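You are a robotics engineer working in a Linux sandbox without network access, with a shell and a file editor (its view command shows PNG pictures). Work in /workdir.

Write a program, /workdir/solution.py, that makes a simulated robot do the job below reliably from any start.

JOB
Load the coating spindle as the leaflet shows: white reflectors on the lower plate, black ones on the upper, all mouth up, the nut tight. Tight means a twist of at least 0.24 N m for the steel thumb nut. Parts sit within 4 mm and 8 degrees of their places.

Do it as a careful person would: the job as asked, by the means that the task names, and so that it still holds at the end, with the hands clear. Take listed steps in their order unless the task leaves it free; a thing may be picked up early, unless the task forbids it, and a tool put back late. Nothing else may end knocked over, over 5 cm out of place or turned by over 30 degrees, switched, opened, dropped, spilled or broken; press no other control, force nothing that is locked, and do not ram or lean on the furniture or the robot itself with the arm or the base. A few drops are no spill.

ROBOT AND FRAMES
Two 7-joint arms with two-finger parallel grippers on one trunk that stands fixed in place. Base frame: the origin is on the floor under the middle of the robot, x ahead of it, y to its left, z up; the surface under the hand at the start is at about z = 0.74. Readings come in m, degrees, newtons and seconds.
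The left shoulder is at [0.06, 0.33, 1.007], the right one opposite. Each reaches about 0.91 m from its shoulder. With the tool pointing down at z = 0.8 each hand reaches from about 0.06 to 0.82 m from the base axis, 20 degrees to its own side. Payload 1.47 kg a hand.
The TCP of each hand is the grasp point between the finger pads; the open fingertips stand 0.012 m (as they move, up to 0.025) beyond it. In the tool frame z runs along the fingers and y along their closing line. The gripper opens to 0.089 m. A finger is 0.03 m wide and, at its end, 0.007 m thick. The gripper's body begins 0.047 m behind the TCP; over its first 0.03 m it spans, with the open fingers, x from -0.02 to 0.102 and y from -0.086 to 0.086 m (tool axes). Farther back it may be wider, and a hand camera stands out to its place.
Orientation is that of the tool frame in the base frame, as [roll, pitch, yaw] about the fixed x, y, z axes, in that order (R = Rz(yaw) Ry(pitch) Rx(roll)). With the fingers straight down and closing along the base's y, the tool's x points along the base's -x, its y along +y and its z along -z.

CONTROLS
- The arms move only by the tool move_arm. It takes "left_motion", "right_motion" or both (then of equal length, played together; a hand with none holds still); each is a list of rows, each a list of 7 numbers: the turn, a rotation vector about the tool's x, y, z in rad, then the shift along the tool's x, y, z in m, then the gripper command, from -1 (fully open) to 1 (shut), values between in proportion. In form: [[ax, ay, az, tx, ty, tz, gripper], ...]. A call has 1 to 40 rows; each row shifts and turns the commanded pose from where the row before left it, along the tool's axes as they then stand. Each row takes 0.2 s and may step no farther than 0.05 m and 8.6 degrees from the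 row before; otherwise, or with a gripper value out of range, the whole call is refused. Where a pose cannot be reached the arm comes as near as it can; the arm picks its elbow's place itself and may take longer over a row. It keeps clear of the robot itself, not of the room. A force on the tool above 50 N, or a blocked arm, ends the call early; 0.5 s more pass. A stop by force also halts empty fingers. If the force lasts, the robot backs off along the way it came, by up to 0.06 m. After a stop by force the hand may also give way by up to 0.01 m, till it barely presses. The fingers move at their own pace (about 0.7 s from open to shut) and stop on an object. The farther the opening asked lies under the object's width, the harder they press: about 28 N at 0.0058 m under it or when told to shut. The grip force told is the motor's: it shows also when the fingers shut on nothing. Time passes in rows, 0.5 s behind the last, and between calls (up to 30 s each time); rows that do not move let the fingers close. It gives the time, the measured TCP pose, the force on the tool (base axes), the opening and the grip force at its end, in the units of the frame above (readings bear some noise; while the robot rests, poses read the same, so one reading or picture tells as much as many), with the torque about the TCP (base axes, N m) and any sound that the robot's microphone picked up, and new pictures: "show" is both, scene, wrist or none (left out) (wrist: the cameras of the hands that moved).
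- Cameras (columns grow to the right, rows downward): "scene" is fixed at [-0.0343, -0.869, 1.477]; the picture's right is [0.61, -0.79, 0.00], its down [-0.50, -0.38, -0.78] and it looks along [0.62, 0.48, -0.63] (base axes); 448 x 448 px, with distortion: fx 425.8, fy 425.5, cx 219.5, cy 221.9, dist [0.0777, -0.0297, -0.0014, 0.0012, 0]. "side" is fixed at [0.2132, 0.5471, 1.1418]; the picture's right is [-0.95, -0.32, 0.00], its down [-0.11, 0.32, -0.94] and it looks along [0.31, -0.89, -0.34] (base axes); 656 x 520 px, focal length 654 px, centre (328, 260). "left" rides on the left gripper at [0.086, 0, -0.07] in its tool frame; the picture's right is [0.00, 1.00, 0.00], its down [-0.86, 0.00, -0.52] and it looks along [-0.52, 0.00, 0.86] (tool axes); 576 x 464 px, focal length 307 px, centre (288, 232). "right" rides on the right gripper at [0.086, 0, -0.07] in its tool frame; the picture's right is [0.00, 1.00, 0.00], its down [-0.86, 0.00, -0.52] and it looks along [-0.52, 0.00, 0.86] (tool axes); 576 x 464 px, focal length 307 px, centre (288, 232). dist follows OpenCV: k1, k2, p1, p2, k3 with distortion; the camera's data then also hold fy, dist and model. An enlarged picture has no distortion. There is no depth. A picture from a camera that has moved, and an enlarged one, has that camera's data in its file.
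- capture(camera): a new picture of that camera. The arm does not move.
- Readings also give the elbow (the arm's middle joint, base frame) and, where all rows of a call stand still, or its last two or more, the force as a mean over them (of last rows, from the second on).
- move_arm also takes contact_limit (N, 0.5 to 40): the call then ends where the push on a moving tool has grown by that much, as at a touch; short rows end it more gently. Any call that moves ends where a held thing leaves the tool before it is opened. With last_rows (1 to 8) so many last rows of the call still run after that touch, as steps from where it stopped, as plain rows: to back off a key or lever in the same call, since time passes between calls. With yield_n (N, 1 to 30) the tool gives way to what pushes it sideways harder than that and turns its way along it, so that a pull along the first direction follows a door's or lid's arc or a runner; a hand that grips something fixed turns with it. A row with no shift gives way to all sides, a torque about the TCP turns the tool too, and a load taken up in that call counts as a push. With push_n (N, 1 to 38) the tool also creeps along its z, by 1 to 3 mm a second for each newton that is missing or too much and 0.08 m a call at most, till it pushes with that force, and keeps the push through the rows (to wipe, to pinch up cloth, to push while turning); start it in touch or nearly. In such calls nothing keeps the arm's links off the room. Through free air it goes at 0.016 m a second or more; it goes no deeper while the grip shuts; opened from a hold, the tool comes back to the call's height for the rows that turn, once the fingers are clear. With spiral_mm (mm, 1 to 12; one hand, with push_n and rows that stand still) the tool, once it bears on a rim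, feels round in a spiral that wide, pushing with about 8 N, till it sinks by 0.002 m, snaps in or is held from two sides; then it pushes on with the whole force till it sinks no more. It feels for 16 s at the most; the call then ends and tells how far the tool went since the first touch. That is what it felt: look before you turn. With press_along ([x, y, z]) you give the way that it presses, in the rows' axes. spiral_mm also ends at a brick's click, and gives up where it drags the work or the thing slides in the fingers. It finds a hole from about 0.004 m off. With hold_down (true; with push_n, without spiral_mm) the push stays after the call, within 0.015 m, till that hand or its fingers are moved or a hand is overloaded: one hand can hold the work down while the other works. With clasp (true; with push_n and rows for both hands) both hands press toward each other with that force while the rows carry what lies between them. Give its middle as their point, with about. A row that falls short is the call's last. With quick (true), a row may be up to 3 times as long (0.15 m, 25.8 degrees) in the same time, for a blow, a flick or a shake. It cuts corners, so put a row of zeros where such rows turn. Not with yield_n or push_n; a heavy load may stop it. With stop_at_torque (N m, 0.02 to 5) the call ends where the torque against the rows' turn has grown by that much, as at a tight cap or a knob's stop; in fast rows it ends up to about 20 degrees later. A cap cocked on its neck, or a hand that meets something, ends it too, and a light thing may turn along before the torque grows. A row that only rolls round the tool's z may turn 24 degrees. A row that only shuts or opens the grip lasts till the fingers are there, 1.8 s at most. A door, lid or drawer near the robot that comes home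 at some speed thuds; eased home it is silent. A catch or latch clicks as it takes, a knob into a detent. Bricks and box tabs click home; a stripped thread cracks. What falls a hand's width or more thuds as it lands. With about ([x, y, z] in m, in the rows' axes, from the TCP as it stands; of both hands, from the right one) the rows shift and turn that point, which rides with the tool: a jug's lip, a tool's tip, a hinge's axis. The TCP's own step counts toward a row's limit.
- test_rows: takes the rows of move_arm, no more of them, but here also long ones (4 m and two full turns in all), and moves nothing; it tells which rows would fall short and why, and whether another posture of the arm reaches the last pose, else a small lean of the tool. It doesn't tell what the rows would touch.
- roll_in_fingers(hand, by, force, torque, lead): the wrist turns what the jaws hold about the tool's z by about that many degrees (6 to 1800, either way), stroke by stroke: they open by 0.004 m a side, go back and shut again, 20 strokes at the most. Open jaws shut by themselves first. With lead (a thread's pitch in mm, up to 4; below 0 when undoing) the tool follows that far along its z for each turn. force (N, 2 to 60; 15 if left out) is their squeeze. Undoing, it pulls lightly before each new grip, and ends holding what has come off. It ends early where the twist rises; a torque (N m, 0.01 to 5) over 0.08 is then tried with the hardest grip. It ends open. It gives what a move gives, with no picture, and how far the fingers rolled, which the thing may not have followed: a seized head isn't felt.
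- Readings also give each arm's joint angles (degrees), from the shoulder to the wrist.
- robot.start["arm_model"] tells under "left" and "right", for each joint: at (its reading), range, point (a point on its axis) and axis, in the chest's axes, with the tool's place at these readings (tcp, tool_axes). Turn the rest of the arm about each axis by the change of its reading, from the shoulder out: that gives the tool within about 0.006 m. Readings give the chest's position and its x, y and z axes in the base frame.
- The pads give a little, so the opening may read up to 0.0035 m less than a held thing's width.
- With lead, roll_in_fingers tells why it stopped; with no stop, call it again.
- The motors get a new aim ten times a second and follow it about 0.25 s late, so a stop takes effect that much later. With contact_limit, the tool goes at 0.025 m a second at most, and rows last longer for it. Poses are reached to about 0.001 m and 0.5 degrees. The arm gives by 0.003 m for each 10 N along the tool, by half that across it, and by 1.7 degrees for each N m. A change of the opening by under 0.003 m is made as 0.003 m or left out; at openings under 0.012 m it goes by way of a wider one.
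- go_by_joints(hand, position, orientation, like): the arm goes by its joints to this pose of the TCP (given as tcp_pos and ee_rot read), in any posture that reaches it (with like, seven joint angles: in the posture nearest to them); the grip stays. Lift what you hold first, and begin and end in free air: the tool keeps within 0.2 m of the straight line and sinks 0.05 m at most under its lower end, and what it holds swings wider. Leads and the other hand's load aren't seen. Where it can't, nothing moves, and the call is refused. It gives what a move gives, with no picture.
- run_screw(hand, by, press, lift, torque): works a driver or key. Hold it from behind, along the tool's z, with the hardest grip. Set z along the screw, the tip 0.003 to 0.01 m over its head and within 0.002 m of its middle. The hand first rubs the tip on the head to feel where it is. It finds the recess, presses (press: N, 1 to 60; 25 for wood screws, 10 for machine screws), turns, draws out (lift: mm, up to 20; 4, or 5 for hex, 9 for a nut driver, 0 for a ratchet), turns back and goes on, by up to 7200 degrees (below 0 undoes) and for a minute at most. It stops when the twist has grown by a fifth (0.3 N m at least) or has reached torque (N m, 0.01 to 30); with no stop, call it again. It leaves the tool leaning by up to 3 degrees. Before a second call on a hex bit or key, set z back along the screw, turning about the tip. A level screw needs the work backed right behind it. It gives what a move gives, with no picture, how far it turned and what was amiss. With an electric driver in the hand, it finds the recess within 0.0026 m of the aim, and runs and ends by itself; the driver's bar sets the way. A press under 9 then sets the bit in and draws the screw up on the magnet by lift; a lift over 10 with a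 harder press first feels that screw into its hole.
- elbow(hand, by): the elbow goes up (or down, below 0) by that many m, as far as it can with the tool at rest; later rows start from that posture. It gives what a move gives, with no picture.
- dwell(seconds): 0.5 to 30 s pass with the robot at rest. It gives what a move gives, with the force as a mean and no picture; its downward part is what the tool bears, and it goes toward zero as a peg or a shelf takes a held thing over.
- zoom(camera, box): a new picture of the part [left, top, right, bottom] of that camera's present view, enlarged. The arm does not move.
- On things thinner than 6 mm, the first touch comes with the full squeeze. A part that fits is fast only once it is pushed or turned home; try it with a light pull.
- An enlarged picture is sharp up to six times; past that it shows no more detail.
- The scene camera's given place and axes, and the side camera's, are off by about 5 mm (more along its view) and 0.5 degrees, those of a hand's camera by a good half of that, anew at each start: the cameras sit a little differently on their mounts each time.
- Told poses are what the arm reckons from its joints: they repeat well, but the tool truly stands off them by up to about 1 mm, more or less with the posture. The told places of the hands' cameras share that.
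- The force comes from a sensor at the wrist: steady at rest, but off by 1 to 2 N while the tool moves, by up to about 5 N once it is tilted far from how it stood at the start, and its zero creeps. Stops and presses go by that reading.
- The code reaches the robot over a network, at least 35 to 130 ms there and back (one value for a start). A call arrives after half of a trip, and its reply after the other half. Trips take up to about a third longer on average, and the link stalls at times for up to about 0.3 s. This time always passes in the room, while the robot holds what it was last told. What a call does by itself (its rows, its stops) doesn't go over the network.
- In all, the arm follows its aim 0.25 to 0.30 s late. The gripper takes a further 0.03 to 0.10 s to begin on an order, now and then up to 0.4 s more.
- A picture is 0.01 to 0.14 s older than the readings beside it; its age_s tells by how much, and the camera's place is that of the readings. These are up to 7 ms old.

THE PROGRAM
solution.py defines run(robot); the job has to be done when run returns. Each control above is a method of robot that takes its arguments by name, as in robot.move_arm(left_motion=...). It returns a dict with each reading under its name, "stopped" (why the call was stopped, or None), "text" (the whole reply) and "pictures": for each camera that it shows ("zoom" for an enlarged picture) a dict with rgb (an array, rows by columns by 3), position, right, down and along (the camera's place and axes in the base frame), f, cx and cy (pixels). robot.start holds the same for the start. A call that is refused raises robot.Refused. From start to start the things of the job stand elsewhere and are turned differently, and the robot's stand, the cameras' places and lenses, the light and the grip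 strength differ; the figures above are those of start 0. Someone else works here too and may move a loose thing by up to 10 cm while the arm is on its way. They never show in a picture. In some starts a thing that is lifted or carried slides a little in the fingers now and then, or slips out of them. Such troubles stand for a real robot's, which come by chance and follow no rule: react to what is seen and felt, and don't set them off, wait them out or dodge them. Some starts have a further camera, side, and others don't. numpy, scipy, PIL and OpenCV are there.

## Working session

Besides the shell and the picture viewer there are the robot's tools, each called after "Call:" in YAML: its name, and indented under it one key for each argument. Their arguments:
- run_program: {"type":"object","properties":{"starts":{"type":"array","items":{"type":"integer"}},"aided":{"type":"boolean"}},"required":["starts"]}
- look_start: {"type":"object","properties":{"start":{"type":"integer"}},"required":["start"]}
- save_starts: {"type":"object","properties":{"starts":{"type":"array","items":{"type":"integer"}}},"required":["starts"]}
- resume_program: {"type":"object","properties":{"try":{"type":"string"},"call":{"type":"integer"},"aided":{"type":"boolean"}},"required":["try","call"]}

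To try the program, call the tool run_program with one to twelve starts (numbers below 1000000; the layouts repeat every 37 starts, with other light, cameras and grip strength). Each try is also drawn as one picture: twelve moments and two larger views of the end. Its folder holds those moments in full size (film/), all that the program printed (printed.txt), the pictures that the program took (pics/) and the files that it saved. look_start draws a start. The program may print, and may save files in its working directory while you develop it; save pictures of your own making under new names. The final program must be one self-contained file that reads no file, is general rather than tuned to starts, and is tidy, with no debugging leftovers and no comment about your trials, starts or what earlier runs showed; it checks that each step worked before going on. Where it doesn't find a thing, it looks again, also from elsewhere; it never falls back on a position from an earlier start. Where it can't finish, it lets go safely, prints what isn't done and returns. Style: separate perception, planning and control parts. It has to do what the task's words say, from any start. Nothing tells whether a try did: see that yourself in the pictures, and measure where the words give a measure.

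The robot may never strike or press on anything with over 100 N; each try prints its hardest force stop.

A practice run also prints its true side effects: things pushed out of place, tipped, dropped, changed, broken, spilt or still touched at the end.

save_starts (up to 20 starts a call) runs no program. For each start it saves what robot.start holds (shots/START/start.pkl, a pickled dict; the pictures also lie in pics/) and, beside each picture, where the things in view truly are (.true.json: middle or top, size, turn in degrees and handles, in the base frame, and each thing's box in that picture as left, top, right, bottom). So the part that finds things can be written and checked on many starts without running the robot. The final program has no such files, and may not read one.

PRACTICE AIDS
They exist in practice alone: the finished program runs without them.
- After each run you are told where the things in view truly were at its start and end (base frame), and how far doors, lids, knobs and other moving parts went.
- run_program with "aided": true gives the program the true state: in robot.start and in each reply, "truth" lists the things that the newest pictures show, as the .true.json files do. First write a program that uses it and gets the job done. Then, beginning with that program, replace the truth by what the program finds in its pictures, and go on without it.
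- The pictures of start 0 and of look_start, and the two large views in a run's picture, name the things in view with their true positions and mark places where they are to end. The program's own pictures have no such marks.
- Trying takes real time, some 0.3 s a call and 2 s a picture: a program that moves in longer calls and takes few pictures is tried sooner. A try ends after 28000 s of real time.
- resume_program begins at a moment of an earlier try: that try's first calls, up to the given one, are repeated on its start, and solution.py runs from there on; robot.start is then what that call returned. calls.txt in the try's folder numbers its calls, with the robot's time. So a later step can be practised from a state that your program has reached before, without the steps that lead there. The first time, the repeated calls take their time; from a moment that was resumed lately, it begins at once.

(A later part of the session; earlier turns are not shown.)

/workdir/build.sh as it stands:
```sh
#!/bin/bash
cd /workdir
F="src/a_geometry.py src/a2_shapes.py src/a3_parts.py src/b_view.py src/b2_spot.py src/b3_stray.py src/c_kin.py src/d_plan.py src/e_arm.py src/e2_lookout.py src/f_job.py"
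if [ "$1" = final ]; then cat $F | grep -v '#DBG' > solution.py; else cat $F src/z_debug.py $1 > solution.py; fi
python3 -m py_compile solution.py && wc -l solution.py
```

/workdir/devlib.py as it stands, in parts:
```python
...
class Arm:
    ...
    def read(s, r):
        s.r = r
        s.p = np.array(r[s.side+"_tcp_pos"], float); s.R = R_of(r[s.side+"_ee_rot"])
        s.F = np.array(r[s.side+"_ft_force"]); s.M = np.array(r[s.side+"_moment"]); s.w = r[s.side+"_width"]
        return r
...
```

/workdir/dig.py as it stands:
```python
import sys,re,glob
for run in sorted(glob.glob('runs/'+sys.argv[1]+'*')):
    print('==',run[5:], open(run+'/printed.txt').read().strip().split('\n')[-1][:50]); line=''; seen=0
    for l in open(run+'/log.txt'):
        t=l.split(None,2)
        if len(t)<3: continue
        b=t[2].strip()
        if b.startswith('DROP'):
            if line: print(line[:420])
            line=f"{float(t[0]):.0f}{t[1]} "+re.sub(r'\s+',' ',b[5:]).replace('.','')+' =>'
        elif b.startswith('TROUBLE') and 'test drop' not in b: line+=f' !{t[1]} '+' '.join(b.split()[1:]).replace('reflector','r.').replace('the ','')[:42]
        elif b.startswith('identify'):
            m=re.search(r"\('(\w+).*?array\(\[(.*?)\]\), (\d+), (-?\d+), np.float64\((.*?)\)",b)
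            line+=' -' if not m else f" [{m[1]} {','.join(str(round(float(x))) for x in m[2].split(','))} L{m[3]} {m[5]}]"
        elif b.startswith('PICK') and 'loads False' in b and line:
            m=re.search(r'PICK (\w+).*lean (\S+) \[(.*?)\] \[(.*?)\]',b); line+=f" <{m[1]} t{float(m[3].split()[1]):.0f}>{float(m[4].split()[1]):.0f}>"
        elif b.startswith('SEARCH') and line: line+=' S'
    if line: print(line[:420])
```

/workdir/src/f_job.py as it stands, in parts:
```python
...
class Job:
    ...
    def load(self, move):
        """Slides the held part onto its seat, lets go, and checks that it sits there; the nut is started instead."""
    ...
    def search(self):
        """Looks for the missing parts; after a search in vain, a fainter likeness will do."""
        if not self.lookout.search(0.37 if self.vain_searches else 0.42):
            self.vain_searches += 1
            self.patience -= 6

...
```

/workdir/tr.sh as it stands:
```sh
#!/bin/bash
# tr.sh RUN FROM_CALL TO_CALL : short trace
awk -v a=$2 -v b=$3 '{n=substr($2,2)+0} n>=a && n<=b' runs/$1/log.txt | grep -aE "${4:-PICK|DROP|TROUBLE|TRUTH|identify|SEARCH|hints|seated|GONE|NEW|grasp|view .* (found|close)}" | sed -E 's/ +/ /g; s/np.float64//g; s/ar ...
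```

```bash
cd /workdir; cp -r src src_v4; sed -i 's/\[:420\]/[:700]/g' dig.py; python3 dig.py 027
```

```text
== 027_start13 The spindle is loaded and the nut is tight.
112#61 1 brass spacer route [-124 53 100] => S [brass 482,-279,752 L89 0.59] [white 337,-206,756 L179 0.65] <brass t-39>40> [brass 469,-302,751 L1 0.66] <white t1>-0> [white 463,-87,757 L179 0.7] <white t-19>60> [white 470,-120,758 L59 0.63] <white t39>-20> [white 464,-87,756 L0 0.76] !#280 white r. has left fingers S [white 525,-149,756 L179 0.67] <thumb t-0>-0> <brass t-0>-0> !#355 part that is needed can't be taken [white 526,-149,757 L176 0.62] <white t-19>60> [white 535,-161,758 L60 0.61] <white t40>-20> !#401 white r. has left fingers S [white 543,-163,756 L0 0.78]
790#494 7 brass spacer mid [ 0 -0 167] => S [brass 610,-389,843 L6 0.43] <brass t-4>-0> [brass 641,-227,751 L0 0.66]
1009#629 11 black reflector route [-88 -58 108] => S [black 523,-448,757 L0 0.6] <black t-0>-0>
1168#744 14 thumb nut stand [ -0 0 166] => S [thumb 611,-390,892 L0 0.47]
== 027_start3 The spindle is loaded and the nut is tight.
116#56 1 brass spacer route [-31 -37 163] => S [brass 632,-347,780 L90 0.52] <brass t60>-25> [brass 654,-512,749 L1 0.61]
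365#195 5 white reflector route [-178 132 69] => S [white 482,-208,756 L1 0.68]
499#290 8 black reflector mid [ 34 39 117] => S [black 671,-292,836 L60 0.44] <black t-50>10> [black 657,-158,757 L0 0.67]
763#454 13 lot ring route [ 14 162 122] => S [lot 675,-178,745 L1 0.74] <thumb t25>25>
== 027_start41 The spindle is loaded and the nut is tight.
170#96 3 white reflector stand [ 39 -30 69] => S [white 767,-390,755 L178 0.45] <white t-0>-0> [white 518,-223,756 L0 0.69] !#166 part that is needed can't be taken [white 767,-389,757 L179 0.57] <white t4>5> [white 576,18,757 L179 0.67] <white t59>-35> [white 573,24,758 L60 0.57] <white t-30>30> [white 575,17,756 L0 0.73]
608#365 7 brass spacer route [ -8 -29 170] => S [brass 604,-418,830 L5 0.47] <brass t-9>-5> [brass 469,-300,751 L2 0.65]
913#561 14 thumb nut route [-75 201 118] => S [thumb 536,-189,746 L1 0.65]
== 027_start46 Not done: load a black reflector, load a black ref
120#61 1 brass spacer route [-127 -190 82] => S [black 539,-523,756 L2 0.55] [brass 534,-556,751 L89 0.45] <brass t-10>-0> [brass 504,-640,753 L90 0.59] <brass t-35>45> [brass 495,-634,751 L1 0.66] <black t-0>-0>
466#279 6 tier plate route [ 12 18 171] => !#290 off peg white r. !#290 off peg white r. !#290 off peg white r. S [tier 677,-319,758 L12 0.54] - - [white 571,-459,787 L61 0.46] - - [white 591,-388,787 L61 0.41] [white 760,-431,756 L0 0.68] <tier t-3>5> [tier 426,-225,753 L0 0.68] <white t-11>45> [white 438,-658,756 L0 0.77] <white t-29>30> [white 647,-259,756 L0 0.76]
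1002#580 9 black reflector route [-28 -34 171] => S [black 719,-601,757 L179 0.6] <black t-14>60> [black 598,-644,758 L59 0.6] <black t24>-35> [black 603,-629,756 L0 0.67]
1231#731 12 shield disc route [ 0 10 171] => !#742 off peg black r. !#742 off peg black r. S [shield 621,-329,761 L173 0.51] [black 589,-265,756 L178 0.59] [black 666,-240,758 L59 0.63] <black t30>-25> [black 502,-95,756 L0 0.7] !#809 part that is needed can't be taken [shield 623,-328,762 L161 0.52] [black 589,-265,756 L179 0.6] <black t4>5> [black 483,-209,755 L178 0.6] <black t-0>-0> !#882 part that is needed can't be taken [shield 621,-329,761 L174 0.53] [black 484,-209,755 L174 0.58] !#912 part that is needed can't be taken
== 027_start8 The spindle is loaded and the nut is tight.
147#74 2 white reflector route [-158 78 81] => S [white 406,-248,757 L179 0.67] <white t-34>50> [white 436,-235,757 L60 0.55] <white t-35>25> [white 431,-245,756 L0 0.74]
377#205 4 white reflector route [-108 165 70] => S [white 508,-266,757 L60 0.57] <white t-25>35> [white 493,-255,755 L4 0.59]
519#283 5 white reflector route [-48 70 119] => S [white 546,-310,756 L0 0.64] <white t-0>-0>
728#417 9 black reflector stand [ 33 -35 117] => S [black 638,-422,837 L40 0.45] <black t10>-30> [black 465,-502,756 L0 0.67]
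983#562 13 lot ring mid [ 0 0 166] => S [lot 610,-390,873 L1 0.47]
```

```bash
cd /workdir; ls runs/027_start46/*found* | tail -8; grep -a 'TRUTH shield' runs/027_start46/log.txt | sed 's/from tcp.*//' | tail -4
```

```text
runs/027_start46/v303_found.jpg
runs/027_start46/v307_found.jpg
runs/027_start46/v320_found.jpg
runs/027_start46/v339_found.jpg
runs/027_start46/v343_found.jpg
runs/027_start46/v356_found.jpg
runs/027_start46/v385_found.jpg
runs/027_start46/v389_found.jpg
1227.6 #729    TRUTH shield disc [ 553. -161.  800.] yaw 87.00 tilt 0 
1229.7 #730    TRUTH shield disc [ 611. -391.  918.] yaw 62.00 tilt 0 
1231.4 #731    TRUTH shield disc [ 610. -430.  918.] yaw 58.00 tilt 0 
1232.4 #732    TRUTH shield disc [ 619. -332.  764.] yaw 54.00 tilt 23 
```

```bash
cd /workdir; ./build.sh
```

```text
2163 solution.py
```

Call:
run_program:
  starts: [47,48,51,52,55,60,61,63,65,67,69,70]
  aided: true

```text
start 47: the program ran to its end; ended at 724 s after 364 calls; force stops 0; side effects: none; picture: runs/028_start47/film.png
truly, at the start (base frame, m): tier plate middle [0.677, -0.166, 0.753], turned -88.0 degrees; brass spacer middle [0.402, -0.181, 0.751], turned -93.0 degrees; white raw reflector middle [0.495, -0.25, 0.756], turned 61.0 degrees; white raw reflector middle [0.31, -0.121, 0.756], turned 28.0 degrees; white raw reflector middle [0.497, -0.444, 0.756], turned -166.0 degrees; white raw reflector middle [0.411, -0.251, 0.756], turned 98.0 degrees; tier plate middle [0.689, -0.513, 0.753], turned -85.0 degrees; brass spacer middle [0.566, -0.461, 0.751], turned -47.0 degrees; black raw reflector middle [0.523, -0.701, 0.756], turned -99.0 degrees; black raw reflector middle [0.368, -0.453, 0.756], turned 101.0 degrees; black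 raw reflector middle [0.73, -0.343, 0.756], turned -137.0 degrees; black raw reflector middle [0.527, -0.557, 0.756], turned 146.0 degrees; shield disc middle [0.481, -0.151, 0.747], turned 179.0 degrees; lot ring middle [0.63, 0.113, 0.745], turned -21.0 degrees; steel thumb nut middle [0.692, -0.001, 0.747], turned -55.0 degrees; coating spindle middle [0.61, -0.34, 0.815], turned -90.0 degrees
truly, at the end (base frame, m): tier plate middle [0.61, -0.34, 0.818], turned -91.0 degrees; brass spacer middle [0.61, -0.34, 0.843], turned -118.0 degrees; white raw reflector middle [0.65, -0.3, 0.785], turned 66.0 degrees; white raw reflector middle [0.571, -0.379, 0.785], turned 7.0 degrees; white raw reflector middle [0.649, -0.379, 0.785], turned 134.0 degrees; white raw reflector middle [0.571, -0.3, 0.785], turned 54.0 degrees; tier plate middle [0.61, -0.34, 0.769], turned 0.0 degrees; brass spacer middle [0.61, -0.34, 0.794], turned -163.0 degrees; black raw reflector middle [0.57, -0.378, 0.834], turned -64.0 degrees; black raw reflector middle [0.572, -0.3, 0.834], turned 126.0 degrees; black raw reflector middle [0.651, -0.301, 0.834], turned -131.0 degrees; black raw reflector middle [0.649, -0.381, 0.834], turned 146.0 degrees; shield disc middle [0.61, -0.34, 0.861], turned 154.0 degrees; lot ring middle [0.61, -0.34, 0.873], turned -64.0 degrees; steel thumb nut middle [0.61, -0.34, 0.885], turned -101.0 degrees; coating spindle middle [0.61, -0.34, 0.815], turned -90.0 degrees
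Setback: the fingers missed the lot ring.
The nut withstands a twist of 0.33 N m.
The spindle is loaded and the nut is tight.

start 48: the program ran to its end; ended at 795 s after 444 calls; force stops 0; side effects: none; picture: runs/028_start48/film.png
truly, at the start (base frame, m): tier plate middle [0.649, -0.239, 0.753], turned -103.0 degrees; brass spacer middle [0.455, -0.124, 0.751], turned -11.0 degrees; white raw reflector middle [0.48, -0.201, 0.756], turned 119.0 degrees; white raw reflector middle [0.414, -0.451, 0.756], turned -166.0 degrees; white raw reflector middle [0.51, -0.298, 0.756], turned -69.0 degrees; white raw reflector middle [0.365, -0.367, 0.756], turned 19.0 degrees; tier plate middle [0.689, -0.606, 0.753], turned -84.0 degrees; brass spacer middle [0.742, -0.388, 0.751], turned -107.0 degrees; black raw reflector middle [0.389, -0.568, 0.756], turned 116.0 degrees; black raw reflector middle [0.488, -0.652, 0.756], turned 89.0 degrees; black raw reflector middle [0.52, -0.572, 0.756], turned 95.0 degrees; black raw reflector middle [0.363, -0.66, 0.756], turned 98.0 degrees; shield disc middle [0.534, -0.017, 0.747], turned -92.0 degrees; lot ring middle [0.643, -0.088, 0.745], turned -118.0 degrees; steel thumb nut middle [0.779, -0.167, 0.747], turned -46.0 degrees; coating spindle middle [0.61, -0.44, 0.815], turned -90.0 degrees
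truly, at the end (base frame, m): tier plate middle [0.61, -0.44, 0.818], turned -90.0 degrees; brass spacer middle [0.61, -0.44, 0.843], turned -52.0 degrees; white raw reflector middle [0.571, -0.401, 0.785], turned 90.0 degrees; white raw reflector middle [0.65, -0.479, 0.785], turned 140.0 degrees; white raw reflector middle [0.649, -0.399, 0.785], turned -60.0 degrees; white raw reflector middle [0.571, -0.48, 0.785], turned 43.0 degrees; tier plate middle [0.61, -0.44, 0.769], turned 0.0 degrees; brass spacer middle [0.61, -0.44, 0.794], turned -112.0 degrees; black raw reflector middle [0.57, -0.4, 0.834], turned 147.0 degrees; black raw reflector middle [0.65, -0.479, 0.834], turned 109.0 degrees; black raw reflector middle [0.65, -0.4, 0.834], turned 96.0 degrees; black raw reflector middle [0.571, -0.479, 0.834], turned 139.0 degrees; shield disc middle [0.611, -0.44, 0.861], turned -142.0 degrees; lot ring middle [0.61, -0.44, 0.873], turned -152.0 degrees; steel thumb nut middle [0.61, -0.44, 0.885], turned -91.0 degrees; coating spindle middle [0.61, -0.44, 0.815], turned -90.0 degrees
Setback: the shield disc has left the fingers.
Setback: the part that is needed can't be taken.
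The nut withstands a twist of 0.40 N m.
The spindle is loaded and the nut is tight.

start 51: the program ran to its end; ended at 849 s after 466 calls; force stops 0; side effects: none; picture: runs/028_start51/film.png
truly, at the start (base frame, m): tier plate middle [0.745, -0.21, 0.753], turned -97.0 degrees; brass spacer middle [0.442, -0.524, 0.751], turned -47.0 degrees; white raw reflector middle [0.563, -0.053, 0.756], turned 110.0 degrees; white raw reflector middle [0.566, -0.178, 0.756], turned -111.0 degrees; white raw reflector middle [0.766, 0.019, 0.756], turned -129.0 degrees; white raw reflector middle [0.432, -0.222, 0.756], turned -116.0 degrees; tier plate middle [0.689, -0.625, 0.753], turned -155.0 degrees; brass spacer middle [0.359, -0.482, 0.751], turned -137.0 degrees; black raw reflector middle [0.547, -0.4, 0.756], turned -32.0 degrees; black raw reflector middle [0.536, -0.615, 0.756], turned -90.0 degrees; black raw reflector middle [0.779, -0.352, 0.756], turned 152.0 degrees; black raw reflector middle [0.513, -0.516, 0.756], turned -51.0 degrees; shield disc middle [0.448, -0.01, 0.747], turned 4.0 degrees; lot ring middle [0.574, -0.251, 0.745], turned -114.0 degrees; steel thumb nut middle [0.865, -0.118, 0.747], turned 171.0 degrees; coating spindle middle [0.66, -0.39, 0.815], turned -90.0 degrees
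truly, at the end (base frame, m): tier plate middle [0.66, -0.39, 0.769], turned -179.0 degrees; brass spacer middle [0.66, -0.39, 0.794], turned -111.0 degrees; white raw reflector middle [0.62, -0.351, 0.785], turned 64.0 degrees; white raw reflector middle [0.698, -0.35, 0.785], turned -110.0 degrees; white raw reflector middle [0.621, -0.43, 0.785], turned -129.0 degrees; white raw reflector middle [0.7, -0.428, 0.785], turned 153.0 degrees; tier plate middle [0.66, -0.39, 0.818], turned -179.0 degrees; brass spacer middle [0.66, -0.39, 0.843], turned -115.0 degrees; black raw reflector middle [0.621, -0.429, 0.834], turned -20.0 degrees; black raw reflector middle [0.7, -0.428, 0.834], turned 138.0 degrees; black raw reflector middle [0.621, -0.35, 0.834], turned 146.0 degrees; black raw reflector middle [0.7, -0.35, 0.834], turned -24.0 degrees; shield disc middle [0.661, -0.39, 0.861], turned -41.0 degrees; lot ring middle [0.661, -0.39, 0.873], turned -129.0 degrees; steel thumb nut middle [0.66, -0.39, 0.885], turned 154.0 degrees; coating spindle middle [0.66, -0.39, 0.815], turned -90.0 degrees
Setback: the black reflector has left the fingers.
The nut withstands a twist of 0.34 N m.
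The spindle is loaded and the nut is tight.

start 52: the program ran to its end; ended at 657 s after 363 calls; force stops 0; side effects: none; picture: runs/028_start52/film.png
truly, at the start (base frame, m): tier plate middle [0.695, -0.26, 0.753], turned -97.0 degrees; brass spacer middle [0.435, -0.465, 0.751], turned 22.0 degrees; white raw reflector middle [0.452, -0.166, 0.756], turned -72.0 degrees; white raw reflector middle [0.688, -0.095, 0.756], turned -55.0 degrees; white raw reflector middle [0.882, -0.114, 0.756], turned -8.0 degrees; white raw reflector middle [0.522, -0.263, 0.756], turned -86.0 degrees; tier plate middle [0.687, -0.633, 0.753], turned -85.0 degrees; brass spacer middle [0.566, -0.538, 0.751], turned -50.0 degrees; black raw reflector middle [0.434, -0.392, 0.756], turned -117.0 degrees; black raw reflector middle [0.366, -0.634, 0.756], turned 130.0 degrees; black raw reflector middle [0.513, -0.754, 0.756], turned -53.0 degrees; black raw reflector middle [0.454, -0.547, 0.756], turned -175.0 degrees; shield disc middle [0.466, -0.001, 0.747], turned 98.0 degrees; lot ring middle [0.582, -0.125, 0.745], turned -46.0 degrees; steel thumb nut middle [0.41, -0.306, 0.747], turned -160.0 degrees; coating spindle middle [0.61, -0.44, 0.815], turned -90.0 degrees
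truly, at the end (base frame, m): tier plate middle [0.61, -0.44, 0.818], turned -90.0 degrees; brass spacer middle [0.61, -0.44, 0.843], turned 63.0 degrees; white raw reflector middle [0.649, -0.48, 0.785], turned -172.0 degrees; white raw reflector middle [0.571, -0.4, 0.785], turned -90.0 degrees; white raw reflector middle [0.57, -0.479, 0.785], turned 12.0 degrees; white raw reflector middle [0.65, -0.401, 0.785], turned -81.0 degrees; tier plate middle [0.61, -0.44, 0.769], turned -1.0 degrees; brass spacer middle [0.61, -0.44, 0.794], turned -151.0 degrees; black raw reflector middle [0.649, -0.4, 0.834], turned -110.0 degrees; black raw reflector middle [0.571, -0.4, 0.834], turned 165.0 degrees; black raw reflector middle [0.571, -0.479, 0.834], turned -14.0 degrees; black raw reflector middle [0.65, -0.479, 0.834], turned -165.0 degrees; shield disc middle [0.611, -0.44, 0.861], turned 48.0 degrees; lot ring middle [0.611, -0.44, 0.873], turned -77.0 degrees; steel thumb nut middle [0.61, -0.44, 0.885], turned 161.0 degrees; coating spindle middle [0.61, -0.44, 0.815], turned -90.0 degrees
Setback: the fingers missed the white reflector.
The nut withstands a twist of 0.41 N m.
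The spindle is loaded and the nut is tight.

start 55: the program ran to its end; ended at 639 s after 354 calls; force stops 0; side effects: none; picture: runs/028_start55/film.png
truly, at the start (base frame, m): tier plate middle [0.707, -0.181, 0.753], turned -89.0 degrees; brass spacer middle [0.482, -0.361, 0.751], turned -39.0 degrees; white raw reflector middle [0.505, -0.276, 0.756], turned 98.0 degrees; white raw reflector middle [0.731, 0.037, 0.756], turned -15.0 degrees; white raw reflector middle [0.451, -0.478, 0.756], turned -91.0 degrees; white raw reflector middle [0.426, -0.088, 0.756], turned 122.0 degrees; tier plate middle [0.745, -0.52, 0.753], turned -83.0 degrees; brass spacer middle [0.769, -0.336, 0.751], turned 90.0 degrees; black raw reflector middle [0.528, -0.581, 0.756], turned 149.0 degrees; black raw reflector middle [0.614, -0.588, 0.756], turned -172.0 degrees; black raw reflector middle [0.544, -0.482, 0.756], turned 158.0 degrees; black raw reflector middle [0.724, -0.691, 0.756], turned 41.0 degrees; shield disc middle [0.572, -0.036, 0.747], turned 9.0 degrees; lot ring middle [0.597, 0.102, 0.745], turned 176.0 degrees; steel thumb nut middle [0.746, -0.052, 0.747], turned 69.0 degrees; coating spindle middle [0.66, -0.34, 0.815], turned -90.0 degrees
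truly, at the end (base frame, m): tier plate middle [0.66, -0.34, 0.769], turned -90.0 degrees; brass spacer middle [0.661, -0.34, 0.794], turned -118.0 degrees; white raw reflector middle [0.7, -0.3, 0.785], turned 109.0 degrees; white raw reflector middle [0.621, -0.379, 0.785], turned -45.0 degrees; white raw reflector middle [0.7, -0.379, 0.785], turned -147.0 degrees; white raw reflector middle [0.621, -0.3, 0.785], turned 71.0 degrees; tier plate middle [0.66, -0.34, 0.818], turned -90.0 degrees; brass spacer middle [0.66, -0.34, 0.843], turned 89.0 degrees; black raw reflector middle [0.622, -0.3, 0.834], turned -177.0 degrees; black raw reflector middle [0.7, -0.379, 0.834], turned -148.0 degrees; black raw reflector middle [0.701, -0.301, 0.834], turned -178.0 degrees; black raw reflector middle [0.621, -0.378, 0.834], turned 68.0 degrees; shield disc middle [0.66, -0.34, 0.861], turned -21.0 degrees; lot ring middle [0.66, -0.34, 0.873], turned 136.0 degrees; steel thumb nut middle [0.66, -0.34, 0.885], turned 6.0 degrees; coating spindle middle [0.66, -0.34, 0.815], turned -90.0 degrees
The nut withstands a twist of 0.40 N m.
The spindle is loaded and the nut is tight.

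start 60: the program ran to its end; ended at 683 s after 363 calls; force stops 0; side effects: none; picture: runs/028_start60/film.png
truly, at the start (base frame, m): tier plate middle [0.745, -0.16, 0.753], turned -97.0 degrees; brass spacer middle [0.613, -0.044, 0.751], turned -81.0 degrees; white raw reflector middle [0.546, -0.283, 0.756], turned 103.0 degrees; white raw reflector middle [0.776, -0.317, 0.756], turned 3.0 degrees; white raw reflector middle [0.541, -0.156, 0.756], turned 79.0 degrees; white raw reflector middle [0.454, -0.273, 0.756], turned -2.0 degrees; tier plate middle [0.705, -0.663, 0.753], turned 35.0 degrees; brass spacer middle [0.695, -0.477, 0.751], turned -165.0 degrees; black raw reflector middle [0.531, -0.473, 0.756], turned 97.0 degrees; black raw reflector middle [0.555, -0.567, 0.756], turned 79.0 degrees; black raw reflector middle [0.417, -0.388, 0.756], turned 36.0 degrees; black raw reflector middle [0.612, -0.478, 0.756], turned 163.0 degrees; shield disc middle [0.61, 0.084, 0.747], turned 89.0 degrees; lot ring middle [0.452, -0.062, 0.745], turned 136.0 degrees; steel thumb nut middle [0.799, -0.017, 0.747], turned 60.0 degrees
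truly, at the end (base frame, m): tier plate middle [0.66, -0.34, 0.769], turned -180.0 degrees; brass spacer middle [0.661, -0.34, 0.843], turned -105.0 degrees; white raw reflector middle [0.699, -0.3, 0.785], turned 115.0 degrees; white raw reflector middle [0.699, -0.379, 0.785], turned 89.0 degrees; white raw reflector middle [0.621, -0.379, 0.785], turned 79.0 degrees; white raw reflector middle [0.621, -0.3, 0.785], turned -29.0 degrees; tier plate middle [0.66, -0.34, 0.818], turned 90.0 degrees; brass spacer middle [0.66, -0.339, 0.794], turned 135.0 degrees; black raw reflector middle [0.701, -0.379, 0.834], turned 77.0 degrees; black raw reflector middle [0.621, -0.379, 0.834], turned 101.0 degrees; black raw reflector middle [0.621, -0.3, 0.834], turned 51.0 degrees; black raw reflector middle [0.7, -0.3, 0.834], turned 149.0 degrees; shield disc middle [0.661, -0.34, 0.861], turned 54.0 degrees; lot ring middle [0.661, -0.34, 0.873], turned 104.0 degrees; steel thumb nut middle [0.66, -0.34, 0.885], turned -18.0 degrees; coating spindle middle [0.66, -0.34, 0.815], turned -90.0 degrees
The nut withstands a twist of 0.44 N m.
The spindle is loaded and the nut is tight.

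start 61: the program ran to its end; ended at 682 s after 391 calls; force stops 0; side effects: none; picture: runs/028_start61/film.png
truly, at the start (base frame, m): tier plate middle [0.695, -0.21, 0.753], turned -97.0 degrees; brass spacer middle [0.435, -0.306, 0.751], turned 147.0 degrees; white raw reflector middle [0.365, -0.172, 0.756], turned -161.0 degrees; white raw reflector middle [0.384, -0.043, 0.756], turned -120.0 degrees; white raw reflector middle [0.467, -0.389, 0.756], turned -67.0 degrees; white raw reflector middle [0.523, -0.197, 0.756], turned -172.0 degrees; tier plate middle [0.688, -0.561, 0.753], turned -87.0 degrees; brass spacer middle [0.55, -0.649, 0.751], turned 158.0 degrees; black raw reflector middle [0.483, -0.527, 0.756], turned 88.0 degrees; black raw reflector middle [0.371, -0.457, 0.756], turned 29.0 degrees; black raw reflector middle [0.563, -0.518, 0.756], turned 15.0 degrees; black raw reflector middle [0.45, -0.611, 0.756], turned 37.0 degrees; shield disc middle [0.635, -0.014, 0.747], turned -20.0 degrees; lot ring middle [0.489, -0.079, 0.745], turned 10.0 degrees; steel thumb nut middle [0.77, 0.011, 0.747], turned -179.0 degrees; coating spindle middle [0.61, -0.39, 0.815], turned -90.0 degrees
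truly, at the end (base frame, m): tier plate middle [0.61, -0.39, 0.818], turned -91.0 degrees; brass spacer middle [0.611, -0.39, 0.843], turned 136.0 degrees; white raw reflector middle [0.572, -0.349, 0.785], turned 159.0 degrees; white raw reflector middle [0.57, -0.429, 0.785], turned -147.0 degrees; white raw reflector middle [0.65, -0.351, 0.785], turned 19.0 degrees; white raw reflector middle [0.649, -0.43, 0.785], turned 99.0 degrees; tier plate middle [0.61, -0.39, 0.769], turned -1.0 degrees; brass spacer middle [0.611, -0.39, 0.794], turned 176.0 degrees; black raw reflector middle [0.649, -0.429, 0.834], turned 91.0 degrees; black raw reflector middle [0.571, -0.35, 0.834], turned 48.0 degrees; black raw reflector middle [0.65, -0.35, 0.834], turned -15.0 degrees; black raw reflector middle [0.57, -0.429, 0.834], turned 69.0 degrees; shield disc middle [0.611, -0.39, 0.861], turned -52.0 degrees; lot ring middle [0.611, -0.39, 0.873], turned -24.0 degrees; steel thumb nut middle [0.61, -0.39, 0.885], turned 95.0 degrees; coating spindle middle [0.61, -0.39, 0.815], turned -90.0 degrees
The nut withstands a twist of 0.40 N m.
The spindle is loaded and the nut is tight.

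start 63: the program ran to its end; ended at 778 s after 385 calls; force stops 0; side effects: none; picture: runs/028_start63/film.png
truly, at the start (base frame, m): tier plate middle [0.677, -0.247, 0.753], turned -95.0 degrees; brass spacer middle [0.523, -0.682, 0.751], turned 35.0 degrees; white raw reflector middle [0.73, -0.464, 0.756], turned -82.0 degrees; white raw reflector middle [0.361, -0.114, 0.756], turned 106.0 degrees; white raw reflector middle [0.541, -0.221, 0.756], turned -35.0 degrees; white raw reflector middle [0.455, -0.32, 0.756], turned 64.0 degrees; tier plate middle [0.649, -0.628, 0.753], turned -73.0 degrees; brass spacer middle [0.708, -0.369, 0.751], turned 100.0 degrees; black raw reflector middle [0.477, -0.563, 0.756], turned -29.0 degrees; black raw reflector middle [0.443, -0.662, 0.756], turned -179.0 degrees; black raw reflector middle [0.487, -0.462, 0.756], turned -37.0 degrees; black raw reflector middle [0.604, -0.798, 0.756], turned -176.0 degrees; shield disc middle [0.59, -0.03, 0.747], turned -110.0 degrees; lot ring middle [0.319, -0.285, 0.745], turned 167.0 degrees; steel thumb nut middle [0.712, -0.073, 0.747], turned -76.0 degrees; coating spindle middle [0.61, -0.44, 0.815], turned -90.0 degrees
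truly, at the end (base frame, m): tier plate middle [0.61, -0.44, 0.769], turned -90.0 degrees; brass spacer middle [0.61, -0.44, 0.843], turned 61.0 degrees; white raw reflector middle [0.649, -0.401, 0.785], turned 3.0 degrees; white raw reflector middle [0.57, -0.479, 0.785], turned 86.0 degrees; white raw reflector middle [0.571, -0.401, 0.785], turned -63.0 degrees; white raw reflector middle [0.65, -0.479, 0.785], turned -9.0 degrees; tier plate middle [0.61, -0.44, 0.818], turned -91.0 degrees; brass spacer middle [0.61, -0.44, 0.794], turned 114.0 degrees; black raw reflector middle [0.651, -0.401, 0.834], turned -3.0 degrees; black raw reflector middle [0.572, -0.4, 0.834], turned -148.0 degrees; black raw reflector middle [0.649, -0.48, 0.834], turned -87.0 degrees; black raw reflector middle [0.57, -0.478, 0.834], turned -141.0 degrees; shield disc middle [0.611, -0.44, 0.861], turned -148.0 degrees; lot ring middle [0.61, -0.44, 0.873], turned 11.0 degrees; steel thumb nut middle [0.61, -0.44, 0.885], turned -131.0 degrees; coating spindle middle [0.61, -0.44, 0.815], turned -90.0 degrees
Setback: the fingers missed the tier plate.
Setback: the nut has stopped short of its seat.
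The nut withstands a twist of 0.32 N m.
The spindle is loaded and the nut is tight.

start 65: the program ran to its end; ended at 661 s after 414 calls; force stops 0; side effects: none; picture: runs/028_start65/film.png
truly, at the start (base frame, m): tier plate middle [0.695, -0.21, 0.753], turned -97.0 degrees; brass spacer middle [0.531, -0.204, 0.751], turned 26.0 degrees; white raw reflector middle [0.392, -0.273, 0.756], turned -174.0 degrees; white raw reflector middle [0.445, -0.395, 0.756], turned -31.0 degrees; white raw reflector middle [0.376, -0.145, 0.756], turned 7.0 degrees; white raw reflector middle [0.773, -0.061, 0.756], turned 45.0 degrees; tier plate middle [0.677, -0.583, 0.753], turned -84.0 degrees; brass spacer middle [0.447, -0.532, 0.751], turned -56.0 degrees; black raw reflector middle [0.625, -0.72, 0.756], turned 73.0 degrees; black raw reflector middle [0.542, -0.584, 0.756], turned -134.0 degrees; black raw reflector middle [0.462, -0.729, 0.756], turned 75.0 degrees; black raw reflector middle [0.736, -0.376, 0.756], turned -56.0 degrees; shield disc middle [0.53, 0.008, 0.747], turned 28.0 degrees; lot ring middle [0.457, -0.221, 0.745], turned -98.0 degrees; steel thumb nut middle [0.664, 0.072, 0.747], turned 131.0 degrees; coating spindle middle [0.61, -0.39, 0.815], turned -90.0 degrees
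truly, at the end (base frame, m): tier plate middle [0.61, -0.39, 0.769], turned -180.0 degrees; brass spacer middle [0.61, -0.39, 0.794], turned 6.0 degrees; white raw reflector middle [0.65, -0.429, 0.785], turned 102.0 degrees; white raw reflector middle [0.649, -0.351, 0.785], turned 56.0 degrees; white raw reflector middle [0.571, -0.351, 0.785], turned -37.0 degrees; white raw reflector middle [0.571, -0.43, 0.785], turned 24.0 degrees; tier plate middle [0.61, -0.39, 0.818], turned -90.0 degrees; brass spacer middle [0.61, -0.39, 0.843], turned -32.0 degrees; black raw reflector middle [0.571, -0.351, 0.834], turned 107.0 degrees; black raw reflector middle [0.65, -0.43, 0.834], turned -105.0 degrees; black raw reflector middle [0.571, -0.43, 0.834], turned 114.0 degrees; black raw reflector middle [0.65, -0.351, 0.834], turned -50.0 degrees; shield disc middle [0.611, -0.39, 0.861], turned -12.0 degrees; lot ring middle [0.61, -0.39, 0.873], turned -118.0 degrees; steel thumb nut middle [0.61, -0.39, 0.885], turned 58.0 degrees; coating spindle middle [0.61, -0.39, 0.815], turned -90.0 degrees
Setback: the tier plate isn't where it was.
The nut withstands a twist of 0.38 N m.
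The spindle is loaded and the nut is tight.

start 67: the program ran to its end; ended at 699 s after 377 calls; force stops 0; side effects: none; picture: runs/028_start67/film.png
truly, at the start (base frame, m): tier plate middle [0.734, -0.205, 0.753], turned -106.0 degrees; brass spacer middle [0.548, -0.472, 0.751], turned -132.0 degrees; white raw reflector middle [0.487, -0.303, 0.756], turned -8.0 degrees; white raw reflector middle [0.459, -0.179, 0.756], turned -86.0 degrees; white raw reflector middle [0.587, -0.248, 0.756], turned 171.0 degrees; white raw reflector middle [0.551, -0.16, 0.756], turned -161.0 degrees; tier plate middle [0.705, -0.611, 0.753], turned -119.0 degrees; brass spacer middle [0.494, -0.383, 0.751], turned -5.0 degrees; black raw reflector middle [0.524, -0.615, 0.756], turned 157.0 degrees; black raw reflector middle [0.341, -0.444, 0.756], turned 131.0 degrees; black raw reflector middle [0.41, -0.637, 0.756], turned 62.0 degrees; black raw reflector middle [0.433, -0.453, 0.756], turned -5.0 degrees; shield disc middle [0.376, -0.049, 0.747], turned -44.0 degrees; lot ring middle [0.714, -0.016, 0.745], turned -27.0 degrees; steel thumb nut middle [0.743, 0.048, 0.747], turned -63.0 degrees; coating spindle middle [0.66, -0.39, 0.815], turned -90.0 degrees
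truly, at the end (base frame, m): tier plate middle [0.66, -0.39, 0.769], turned -91.0 degrees; brass spacer middle [0.66, -0.39, 0.794], turned 163.0 degrees; white raw reflector middle [0.622, -0.35, 0.785], turned -29.0 degrees; white raw reflector middle [0.62, -0.428, 0.785], turned -90.0 degrees; white raw reflector middle [0.7, -0.351, 0.785], turned -123.0 degrees; white raw reflector middle [0.699, -0.43, 0.785], turned 164.0 degrees; tier plate middle [0.66, -0.39, 0.818], turned -90.0 degrees; brass spacer middle [0.66, -0.39, 0.843], turned 29.0 degrees; black raw reflector middle [0.7, -0.429, 0.834], turned -173.0 degrees; black raw reflector middle [0.621, -0.429, 0.834], turned 147.0 degrees; black raw reflector middle [0.621, -0.35, 0.834], turned 102.0 degrees; black raw reflector middle [0.7, -0.351, 0.834], turned 15.0 degrees; shield disc middle [0.66, -0.39, 0.861], turned -90.0 degrees; lot ring middle [0.661, -0.39, 0.873], turned -57.0 degrees; steel thumb nut middle [0.66, -0.39, 0.885], turned -103.0 degrees; coating spindle middle [0.66, -0.39, 0.815], turned -90.0 degrees
Setback: the fingers missed the white reflector.
The nut withstands a twist of 0.37 N m.
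The spindle is loaded and the nut is tight.

start 69: the program ran to its end; ended at 919 s after 503 calls; force stops 0; side effects: none; picture: runs/028_start69/film.png
truly, at the start (base frame, m): tier plate middle [0.672, 0.059, 0.753], turned 105.0 degrees; brass spacer middle [0.729, -0.262, 0.751], turned 2.0 degrees; white raw reflector middle [0.358, -0.315, 0.756], turned 48.0 degrees; white raw reflector middle [0.574, -0.091, 0.756], turned -24.0 degrees; white raw reflector middle [0.687, -0.176, 0.756], turned -111.0 degrees; white raw reflector middle [0.457, -0.211, 0.756], turned 153.0 degrees; tier plate middle [0.695, -0.52, 0.753], turned -83.0 degrees; brass spacer middle [0.481, -0.363, 0.751], turned -158.0 degrees; black raw reflector middle [0.442, -0.524, 0.756], turned 37.0 degrees; black raw reflector middle [0.527, -0.445, 0.756], turned -92.0 degrees; black raw reflector middle [0.652, -0.659, 0.756], turned 47.0 degrees; black raw reflector middle [0.532, -0.551, 0.756], turned 126.0 degrees; shield disc middle [0.407, -0.024, 0.747], turned -117.0 degrees; lot ring middle [0.567, -0.174, 0.745], turned -2.0 degrees; steel thumb nut middle [0.541, 0.021, 0.747], turned 3.0 degrees; coating spindle middle [0.61, -0.34, 0.815], turned -90.0 degrees
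truly, at the end (base frame, m): tier plate middle [0.61, -0.34, 0.818], turned 90.0 degrees; brass spacer middle [0.611, -0.34, 0.794], turned 61.0 degrees; white raw reflector middle [0.57, -0.38, 0.785], turned 69.0 degrees; white raw reflector middle [0.57, -0.3, 0.785], turned -64.0 degrees; white raw reflector middle [0.649, -0.301, 0.785], turned -110.0 degrees; white raw reflector middle [0.649, -0.379, 0.785], turned 61.0 degrees; tier plate middle [0.61, -0.34, 0.769], turned 0.0 degrees; brass spacer middle [0.611, -0.339, 0.843], turned 163.0 degrees; black raw reflector middle [0.571, -0.3, 0.834], turned 66.0 degrees; black raw reflector middle [0.65, -0.3, 0.834], turned -99.0 degrees; black raw reflector middle [0.571, -0.379, 0.834], turned 95.0 degrees; black raw reflector middle [0.651, -0.379, 0.834], turned 146.0 degrees; shield disc middle [0.611, -0.34, 0.861], turned -158.0 degrees; lot ring middle [0.61, -0.339, 0.873], turned -16.0 degrees; steel thumb nut middle [0.61, -0.34, 0.885], turned -60.0 degrees; coating spindle middle [0.61, -0.34, 0.815], turned -90.0 degrees
Setback: the brass spacer sits askew in the fingers.
Setback: the thumb nut sits askew in the fingers.
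Setback: the nut has stopped short of its seat.
Setback: the nut has stopped short of its seat.
Setback: the nut has stopped short of its seat.
The nut withstands a twist of 0.42 N m.
The spindle is loaded and the nut is tight.

start 70: the program ran to its end; ended at 700 s after 372 calls; force stops 0; side effects: none; picture: runs/028_start70/film.png
truly, at the start (base frame, m): tier plate middle [0.702, -0.221, 0.753], turned 92.0 degrees; brass spacer middle [0.721, -0.447, 0.751], turned 132.0 degrees; white raw reflector middle [0.364, -0.297, 0.756], turned -41.0 degrees; white raw reflector middle [0.557, -0.037, 0.756], turned 4.0 degrees; white raw reflector middle [0.573, -0.298, 0.756], turned -42.0 degrees; white raw reflector middle [0.468, -0.422, 0.756], turned 117.0 degrees; tier plate middle [0.695, -0.62, 0.753], turned -83.0 degrees; brass spacer middle [0.689, -0.331, 0.751], turned -95.0 degrees; black raw reflector middle [0.477, -0.605, 0.756], turned -45.0 degrees; black raw reflector middle [0.368, -0.592, 0.756], turned 149.0 degrees; black raw reflector middle [0.563, -0.611, 0.756], turned 81.0 degrees; black raw reflector middle [0.592, -0.766, 0.756], turned 150.0 degrees; shield disc middle [0.532, -0.179, 0.747], turned -69.0 degrees; lot ring middle [0.384, -0.165, 0.745], turned 101.0 degrees; steel thumb nut middle [0.622, -0.063, 0.747], turned -119.0 degrees; coating spindle middle [0.61, -0.44, 0.815], turned -90.0 degrees
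truly, at the end (base frame, m): tier plate middle [0.61, -0.44, 0.818], turned 90.0 degrees; brass spacer middle [0.61, -0.44, 0.843], turned 133.0 degrees; white raw reflector middle [0.57, -0.401, 0.785], turned -60.0 degrees; white raw reflector middle [0.571, -0.481, 0.785], turned -11.0 degrees; white raw reflector middle [0.65, -0.479, 0.785], turned -120.0 degrees; white raw reflector middle [0.648, -0.401, 0.785], turned 133.0 degrees; tier plate middle [0.61, -0.44, 0.769], turned 1.0 degrees; brass spacer middle [0.61, -0.44, 0.794], turned -59.0 degrees; black raw reflector middle [0.65, -0.479, 0.834], turned -30.0 degrees; black raw reflector middle [0.571, -0.401, 0.834], turned -180.0 degrees; black raw reflector middle [0.649, -0.401, 0.834], turned 102.0 degrees; black raw reflector middle [0.571, -0.48, 0.834], turned -173.0 degrees; shield disc middle [0.611, -0.44, 0.861], turned -99.0 degrees; lot ring middle [0.61, -0.44, 0.873], turned 65.0 degrees; steel thumb nut middle [0.61, -0.44, 0.885], turned -178.0 degrees; coating spindle middle [0.61, -0.44, 0.815], turned -90.0 degrees
Setback: the fingers missed the white reflector.
The nut withstands a twist of 0.39 N m.
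The spindle is loaded and the nut is tight.
```

```bash
cd /workdir; rm -rf src_v4; cp -r src src_v4; for s in 63 69 47; do echo == $s; n=$(grep -a 'PICK thumb' runs/028_start$s/log.txt | tail -1 | awk '{print substr($2,2)}'); ./tr.sh 028_start$s $n 999 'TROUBLE|TRUTH steel| nut \[|TEXT|held \[|grasp|descend|twist' | cut -c1-230 | awk '!/twist \[/ || ++k%4==0'; done | head -120
```

```text
== 63
 483.2 #346 PICK thumb nut [709.99 -72.64 740. ] lean 0.00 [20. -0. 0.] [-10. -0. 0.] loads True 5.53
 491.6 #351 descend False [0.49 0.35 0.13] [0.6, 0.6, 0.0] 0.20 44.70
 493.1 #352 grasp thumb nut w 31.70 17.00 [0.3, 0.8, -0.3]
 494.3 #353 TRUTH steel thumb nut [711. -73. 799.] yaw -76.00 tilt 0 
 496.8 #354 TRUTH steel thumb nut [ 612. -439. 918.] yaw -106.00 tilt 0 
 498.3 #355 TRUTH steel thumb nut [ 612. -440. 913.] yaw -106.00 tilt 0 
 498.3 #356 held [ 0.09 -0.27 -0.69 -0.03 -0.2 0. ] world [ 0.14 0.25 0.69 -0. 0.2 0. ] 0.54 78
 500.1 #358 TRUTH steel thumb nut [ 611. -440. 901.] yaw -106.00 tilt 0 
 501.4 #359 TRUTH steel thumb nut [ 610. -440. 892.] yaw -107.00 tilt 0 
 501.4 #359 descend True [-1.06 0.41 -0.61] [-0.3, 0.4, -0.1] 16.60 31.70
 543.2 #360 TEXT ['fingers rolled: 720.0', 'strokes: 5']
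 543.2 #361 nut [0.14 0.19 6.15] 0.44
 609.0 #367 TEXT ['fingers rolled: 890.0', 'strokes: 6']
 609.0 #367 TRUTH steel thumb nut [ 610. -440. 887.] yaw 83.00 tilt 0 
 609.0 #368 nut [0.08 0.13 3.33] 0.42
 676.2 #370 TEXT ['fingers rolled: 566.0', 'strokes: 7', 'stopped: the twist at the wrist rose to the torque asked for']
 676.2 #371 nut [-0.08 0.11 1.61] 0.50
 677.1 #372 TROUBLE the nut has stopped short of its seat
 677.1 #373 nut [-0.12 0.21 1.61] 0.48
 756.4 #375 TEXT ['fingers rolled: 684.0', 'strokes: 8']
 756.4 #376 nut [-0.25 0.24 1.27] 0.48
 769.4 #378 TEXT ['fingers rolled: 1.0', 'strokes: 2', 'stopped: the twist at the wrist rose to the torque asked for']
 769.4 #379 nut [-0.19 0.3 1.09] 0.47
 772.0 #381 grasp thumb nut w 31.20 17.00 [0.8, 0.6, -0.8]
== 69
 672.7 #441 PICK thumb nut [ 464.51 -259.25 740. ] lean 0.00 [10. -0. 0.] [ 0. -0. 0.] loads True 5.51
 682.9 #446 descend False [-0. 0.15 -0.27] [-0.2, 0.4, -1.0] 0.10 45.20
 684.5 #447 grasp thumb nut w 31.90 27.20 [0.1, 0.5, -0.7]
 687.1 #449 TRUTH steel thumb nut [ 514. -280. 878.] yaw -26.00 tilt 0 
 688.6 #450 TRUTH steel thumb nut [ 599. -331. 918.] yaw -32.00 tilt 0 
 690.3 #453 held [-0.05 0.01 -0.79 0.01 0.25 -0. ] world [-0.05 -0.01 0.79 0.01 -0.25 0. ] 0.56 78
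 693.3 #456 TRUTH steel thumb nut [ 610. -340. 892.] yaw -33.00 tilt 0 
 693.3 #456 descend False [-0.45 0.13 -0.01] [-3.9, 0.3, 2.8] 27.20 31.90
 743.7 #457 TEXT ['fingers rolled: 720.0', 'strokes: 6']
 743.7 #458 nut [-0. 0.35 6.5 ] 0.53
 812.0 #464 TEXT ['fingers rolled: 1060.0', 'strokes: 7']
 812.0 #464 TRUTH steel thumb nut [ 610. -340. 886.] yaw -16.00 tilt 0 
 812.0 #465 nut [-0.16 0.46 3.09] 0.46
 858.6 #467 TEXT ['fingers rolled: 386.0', 'strokes: 5', 'stopped: the twist at the wrist rose to the torque asked for']
 858.6 #468 nut [-0.09 0.23 1.53] 0.51
 861.3 #471 TROUBLE the nut has stopped short of its seat
 861.3 #472 nut [-0.13 0.43 1.52] 0.51
 875.3 #475 TEXT ['fingers rolled: 1.0', 'strokes: 2', 'stopped: the twist at the wrist rose to the torque asked for']
 875.3 #476 nut [-0.08 0.35 1.57] 0.50
 878.0 #479 TROUBLE the nut has stopped short of its seat
 878.0 #480 nut [-0.05 0.08 1.59] 0.48
 890.8 #482 TEXT ['fingers rolled: 1.0', 'strokes: 2', 'stopped: the twist at the wrist rose to the torque asked for']
 890.8 #483 nut [-0.12 0.47 1.79] 0.48
 894.4 #487 TROUBLE the nut has stopped short of its seat
 894.4 #488 nut [-0.04 0.34 1.25] 0.49
 907.5 #490 TEXT ['fingers rolled: 1.0', 'strokes: 2', 'stopped: the twist at the wrist rose to the torque asked for']
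 907.5 #491 nut [-0.06 0.34 1.26] 0.47
 913.7 #497 grasp thumb nut w 30.80 27.70 [-2.8, 1.2, -0.1]
== 47
 513.2 #328 PICK thumb nut [692.13 0.49 740. ] lean 0.00 [30. -0. 0.] [ 0. -0. 0.] loads True 7.51
 521.9 #333 descend False [ 0.07 0.68 -0.27] [0.1, 0.3, -0.2] 0.00 44.90
 523.7 #334 grasp thumb nut w 31.50 21.20 [0.1, 0.2, -0.2]
 525.0 #335 TRUTH steel thumb nut [692. -1. 800.] yaw -55.00 tilt 0 
 527.2 #336 TRUTH steel thumb nut [ 609. -340. 918.] yaw -85.00 tilt 0 
 528.1 #337 TRUTH steel thumb nut [ 609. -340. 913.] yaw -85.00 tilt 0 
 528.1 #338 held [-0.24 -0.51 0.74 -0.03 0.8 -0. ] world [-0.24 0.51 -0.74 -0.03 -0.8 0. ] 0.58 77
 530.0 #340 TRUTH steel thumb nut [ 610. -340. 901.] yaw -85.00 tilt 1 
 531.1 #341 TRUTH steel thumb nut [ 610. -340. 892.] yaw -85.00 tilt 0 
 531.1 #341 descend False [ 0.12 0.01 -1.43] [0.0, -0.1, -0.1] 21.50 31.50
 582.3 #342 TEXT ['fingers rolled: 720.0', 'strokes: 6']
 582.3 #343 nut [-0.11 -0.04 4.38] 0.56
 651.2 #349 TEXT ['fingers rolled: 1060.0', 'strokes: 7']
 651.2 #349 TRUTH steel thumb nut [ 610. -340. 886.] yaw -56.00 tilt 0 
 651.2 #350 nut [ 0.18 -0.38 0.88] 0.47
 715.1 #355 TEXT ['fingers rolled: 641.0', 'strokes: 6', 'stopped: the twist at the wrist rose to the torque asked for']
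 715.1 #356 nut [ 0.1 0.09 -0.33] 0.57
 717.9 #358 grasp thumb nut w 31.30 21.40 [-1.5, 0.2, 0.3]
```

```bash
cd /workdir; cat > t_nut.py <<'E'
import pickle,glob,sys,re,numpy as np
for run in sorted(glob.glob('runs/'+sys.argv[1]+'*')):
    L=open(run+'/log.txt').read().split('\n'); out=[]
    for i,l in enumerate(L):
        m=re.search(r'view (\d+) nut',l)
        if m:
            d=pickle.load(open(f'{run}/v{int(m[1]):03d}.pkl','rb')); t=[t for t in d['truth'] or [] if 'nut' in t['name']]
            gap=re.search(r'\[(.*?)\]',L[i+1])[1].split()[2]
            out.append(f"{gap}|{t[0]['yaw']:.0f},{t[0]['centre'][2]*1000-885:.0f}" if t else gap)
        m=re.search(r'fingers rolled: (\d+).*strokes: (\d+)\'(, .stopped: (\w+ \w+))?',l)
        if m: out.append(f"R{m[1]}/{m[2]}{'!'+m[4] if m[4] else ''}")
    tw=[re.search(r'\[(.*?)\]',l)[1].split()[2] for l in L if ' twist [' in l]
    g=[l.split()[7] for l in L if 'grasp thumb' in l]
    print(run[5:],g[-1:],*out,'tw',*tw)
E
python3 t_nut.py 028
```

```text
028_start47 ['21.40'] R720/6 4.38|-76,5 R1060/7 0.88|-56,1 R641/6!the twist -0.33|-101,0 tw 0.33
028_start48 ['27.40'] R720/5 5.12|-66,5 R890/6 1.75|124,2 R567/6!the twist -0.38|-91,0 tw 0.4
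028_start51 ['16.70'] R720/6 6.09|-169,5 R1070/7 1.55|-160,1 R386/5!the twist 0.62|154,0 tw 0.34
028_start52 ['16.40'] R720/5 4.7|-170,5 R890/6 1.2|19,2 R567/6!the twist -0.45|161,0 tw 0.41
028_start55 ['27.50'] R720/6 5.02|45,5 R1070/7 1.43|54,1 R385/5!the twist 0.08|6,0 tw 0.4
028_start60 ['27.40'] R720/6 5.09|7,5 R1070/7 1.16|22,1 R385/5!the twist -0.03|-17,0 tw 0.44
028_start61 ['26.90'] R720/5 5.4|120,5 R890/6 2.09|-50,2 R623/7 0.25|95,0 R1/2!the twist 0.21|95,0 tw 0.4
028_start63 ['17.00'] R720/5 6.15|-103,5 R890/6 3.33|83,2 R566/7!the twist 1.61|-128,0 1.61|-128,0 R684/8 1.27|-131,0 R1/2!the twist 1.09|-131,0 tw 0.32
028_start65 ['16.90'] R720/6 4.71|93,5 R1090/7 0.86|92,1 R366/5!the twist -0.01|58,0 tw 0.24 0.38
028_start67 ['27.40'] R720/6 4.82|-68,5 R1070/7 1.24|-59,1 R386/5!the twist 0.09|-103,0 tw 0.29 0.37
028_start69 ['27.70'] R720/6 6.5|-33,5 R1060/7 3.09|-16,1 R386/5!the twist 1.53|-54,0 1.52|-54,0 R1/2!the twist 1.57|-54,0 1.59|-54,0 R1/2!the twist 1.79|-55,0 1.25|-55,0 R1/2!the twist 1.26|-60,0 tw 0.29 0.42
028_start70 ['21.90'] R720/5 4.84|-144,5 R890/6 2.04|46,2 R566/6!the twist 0.32|-178,0 tw 0.39
```

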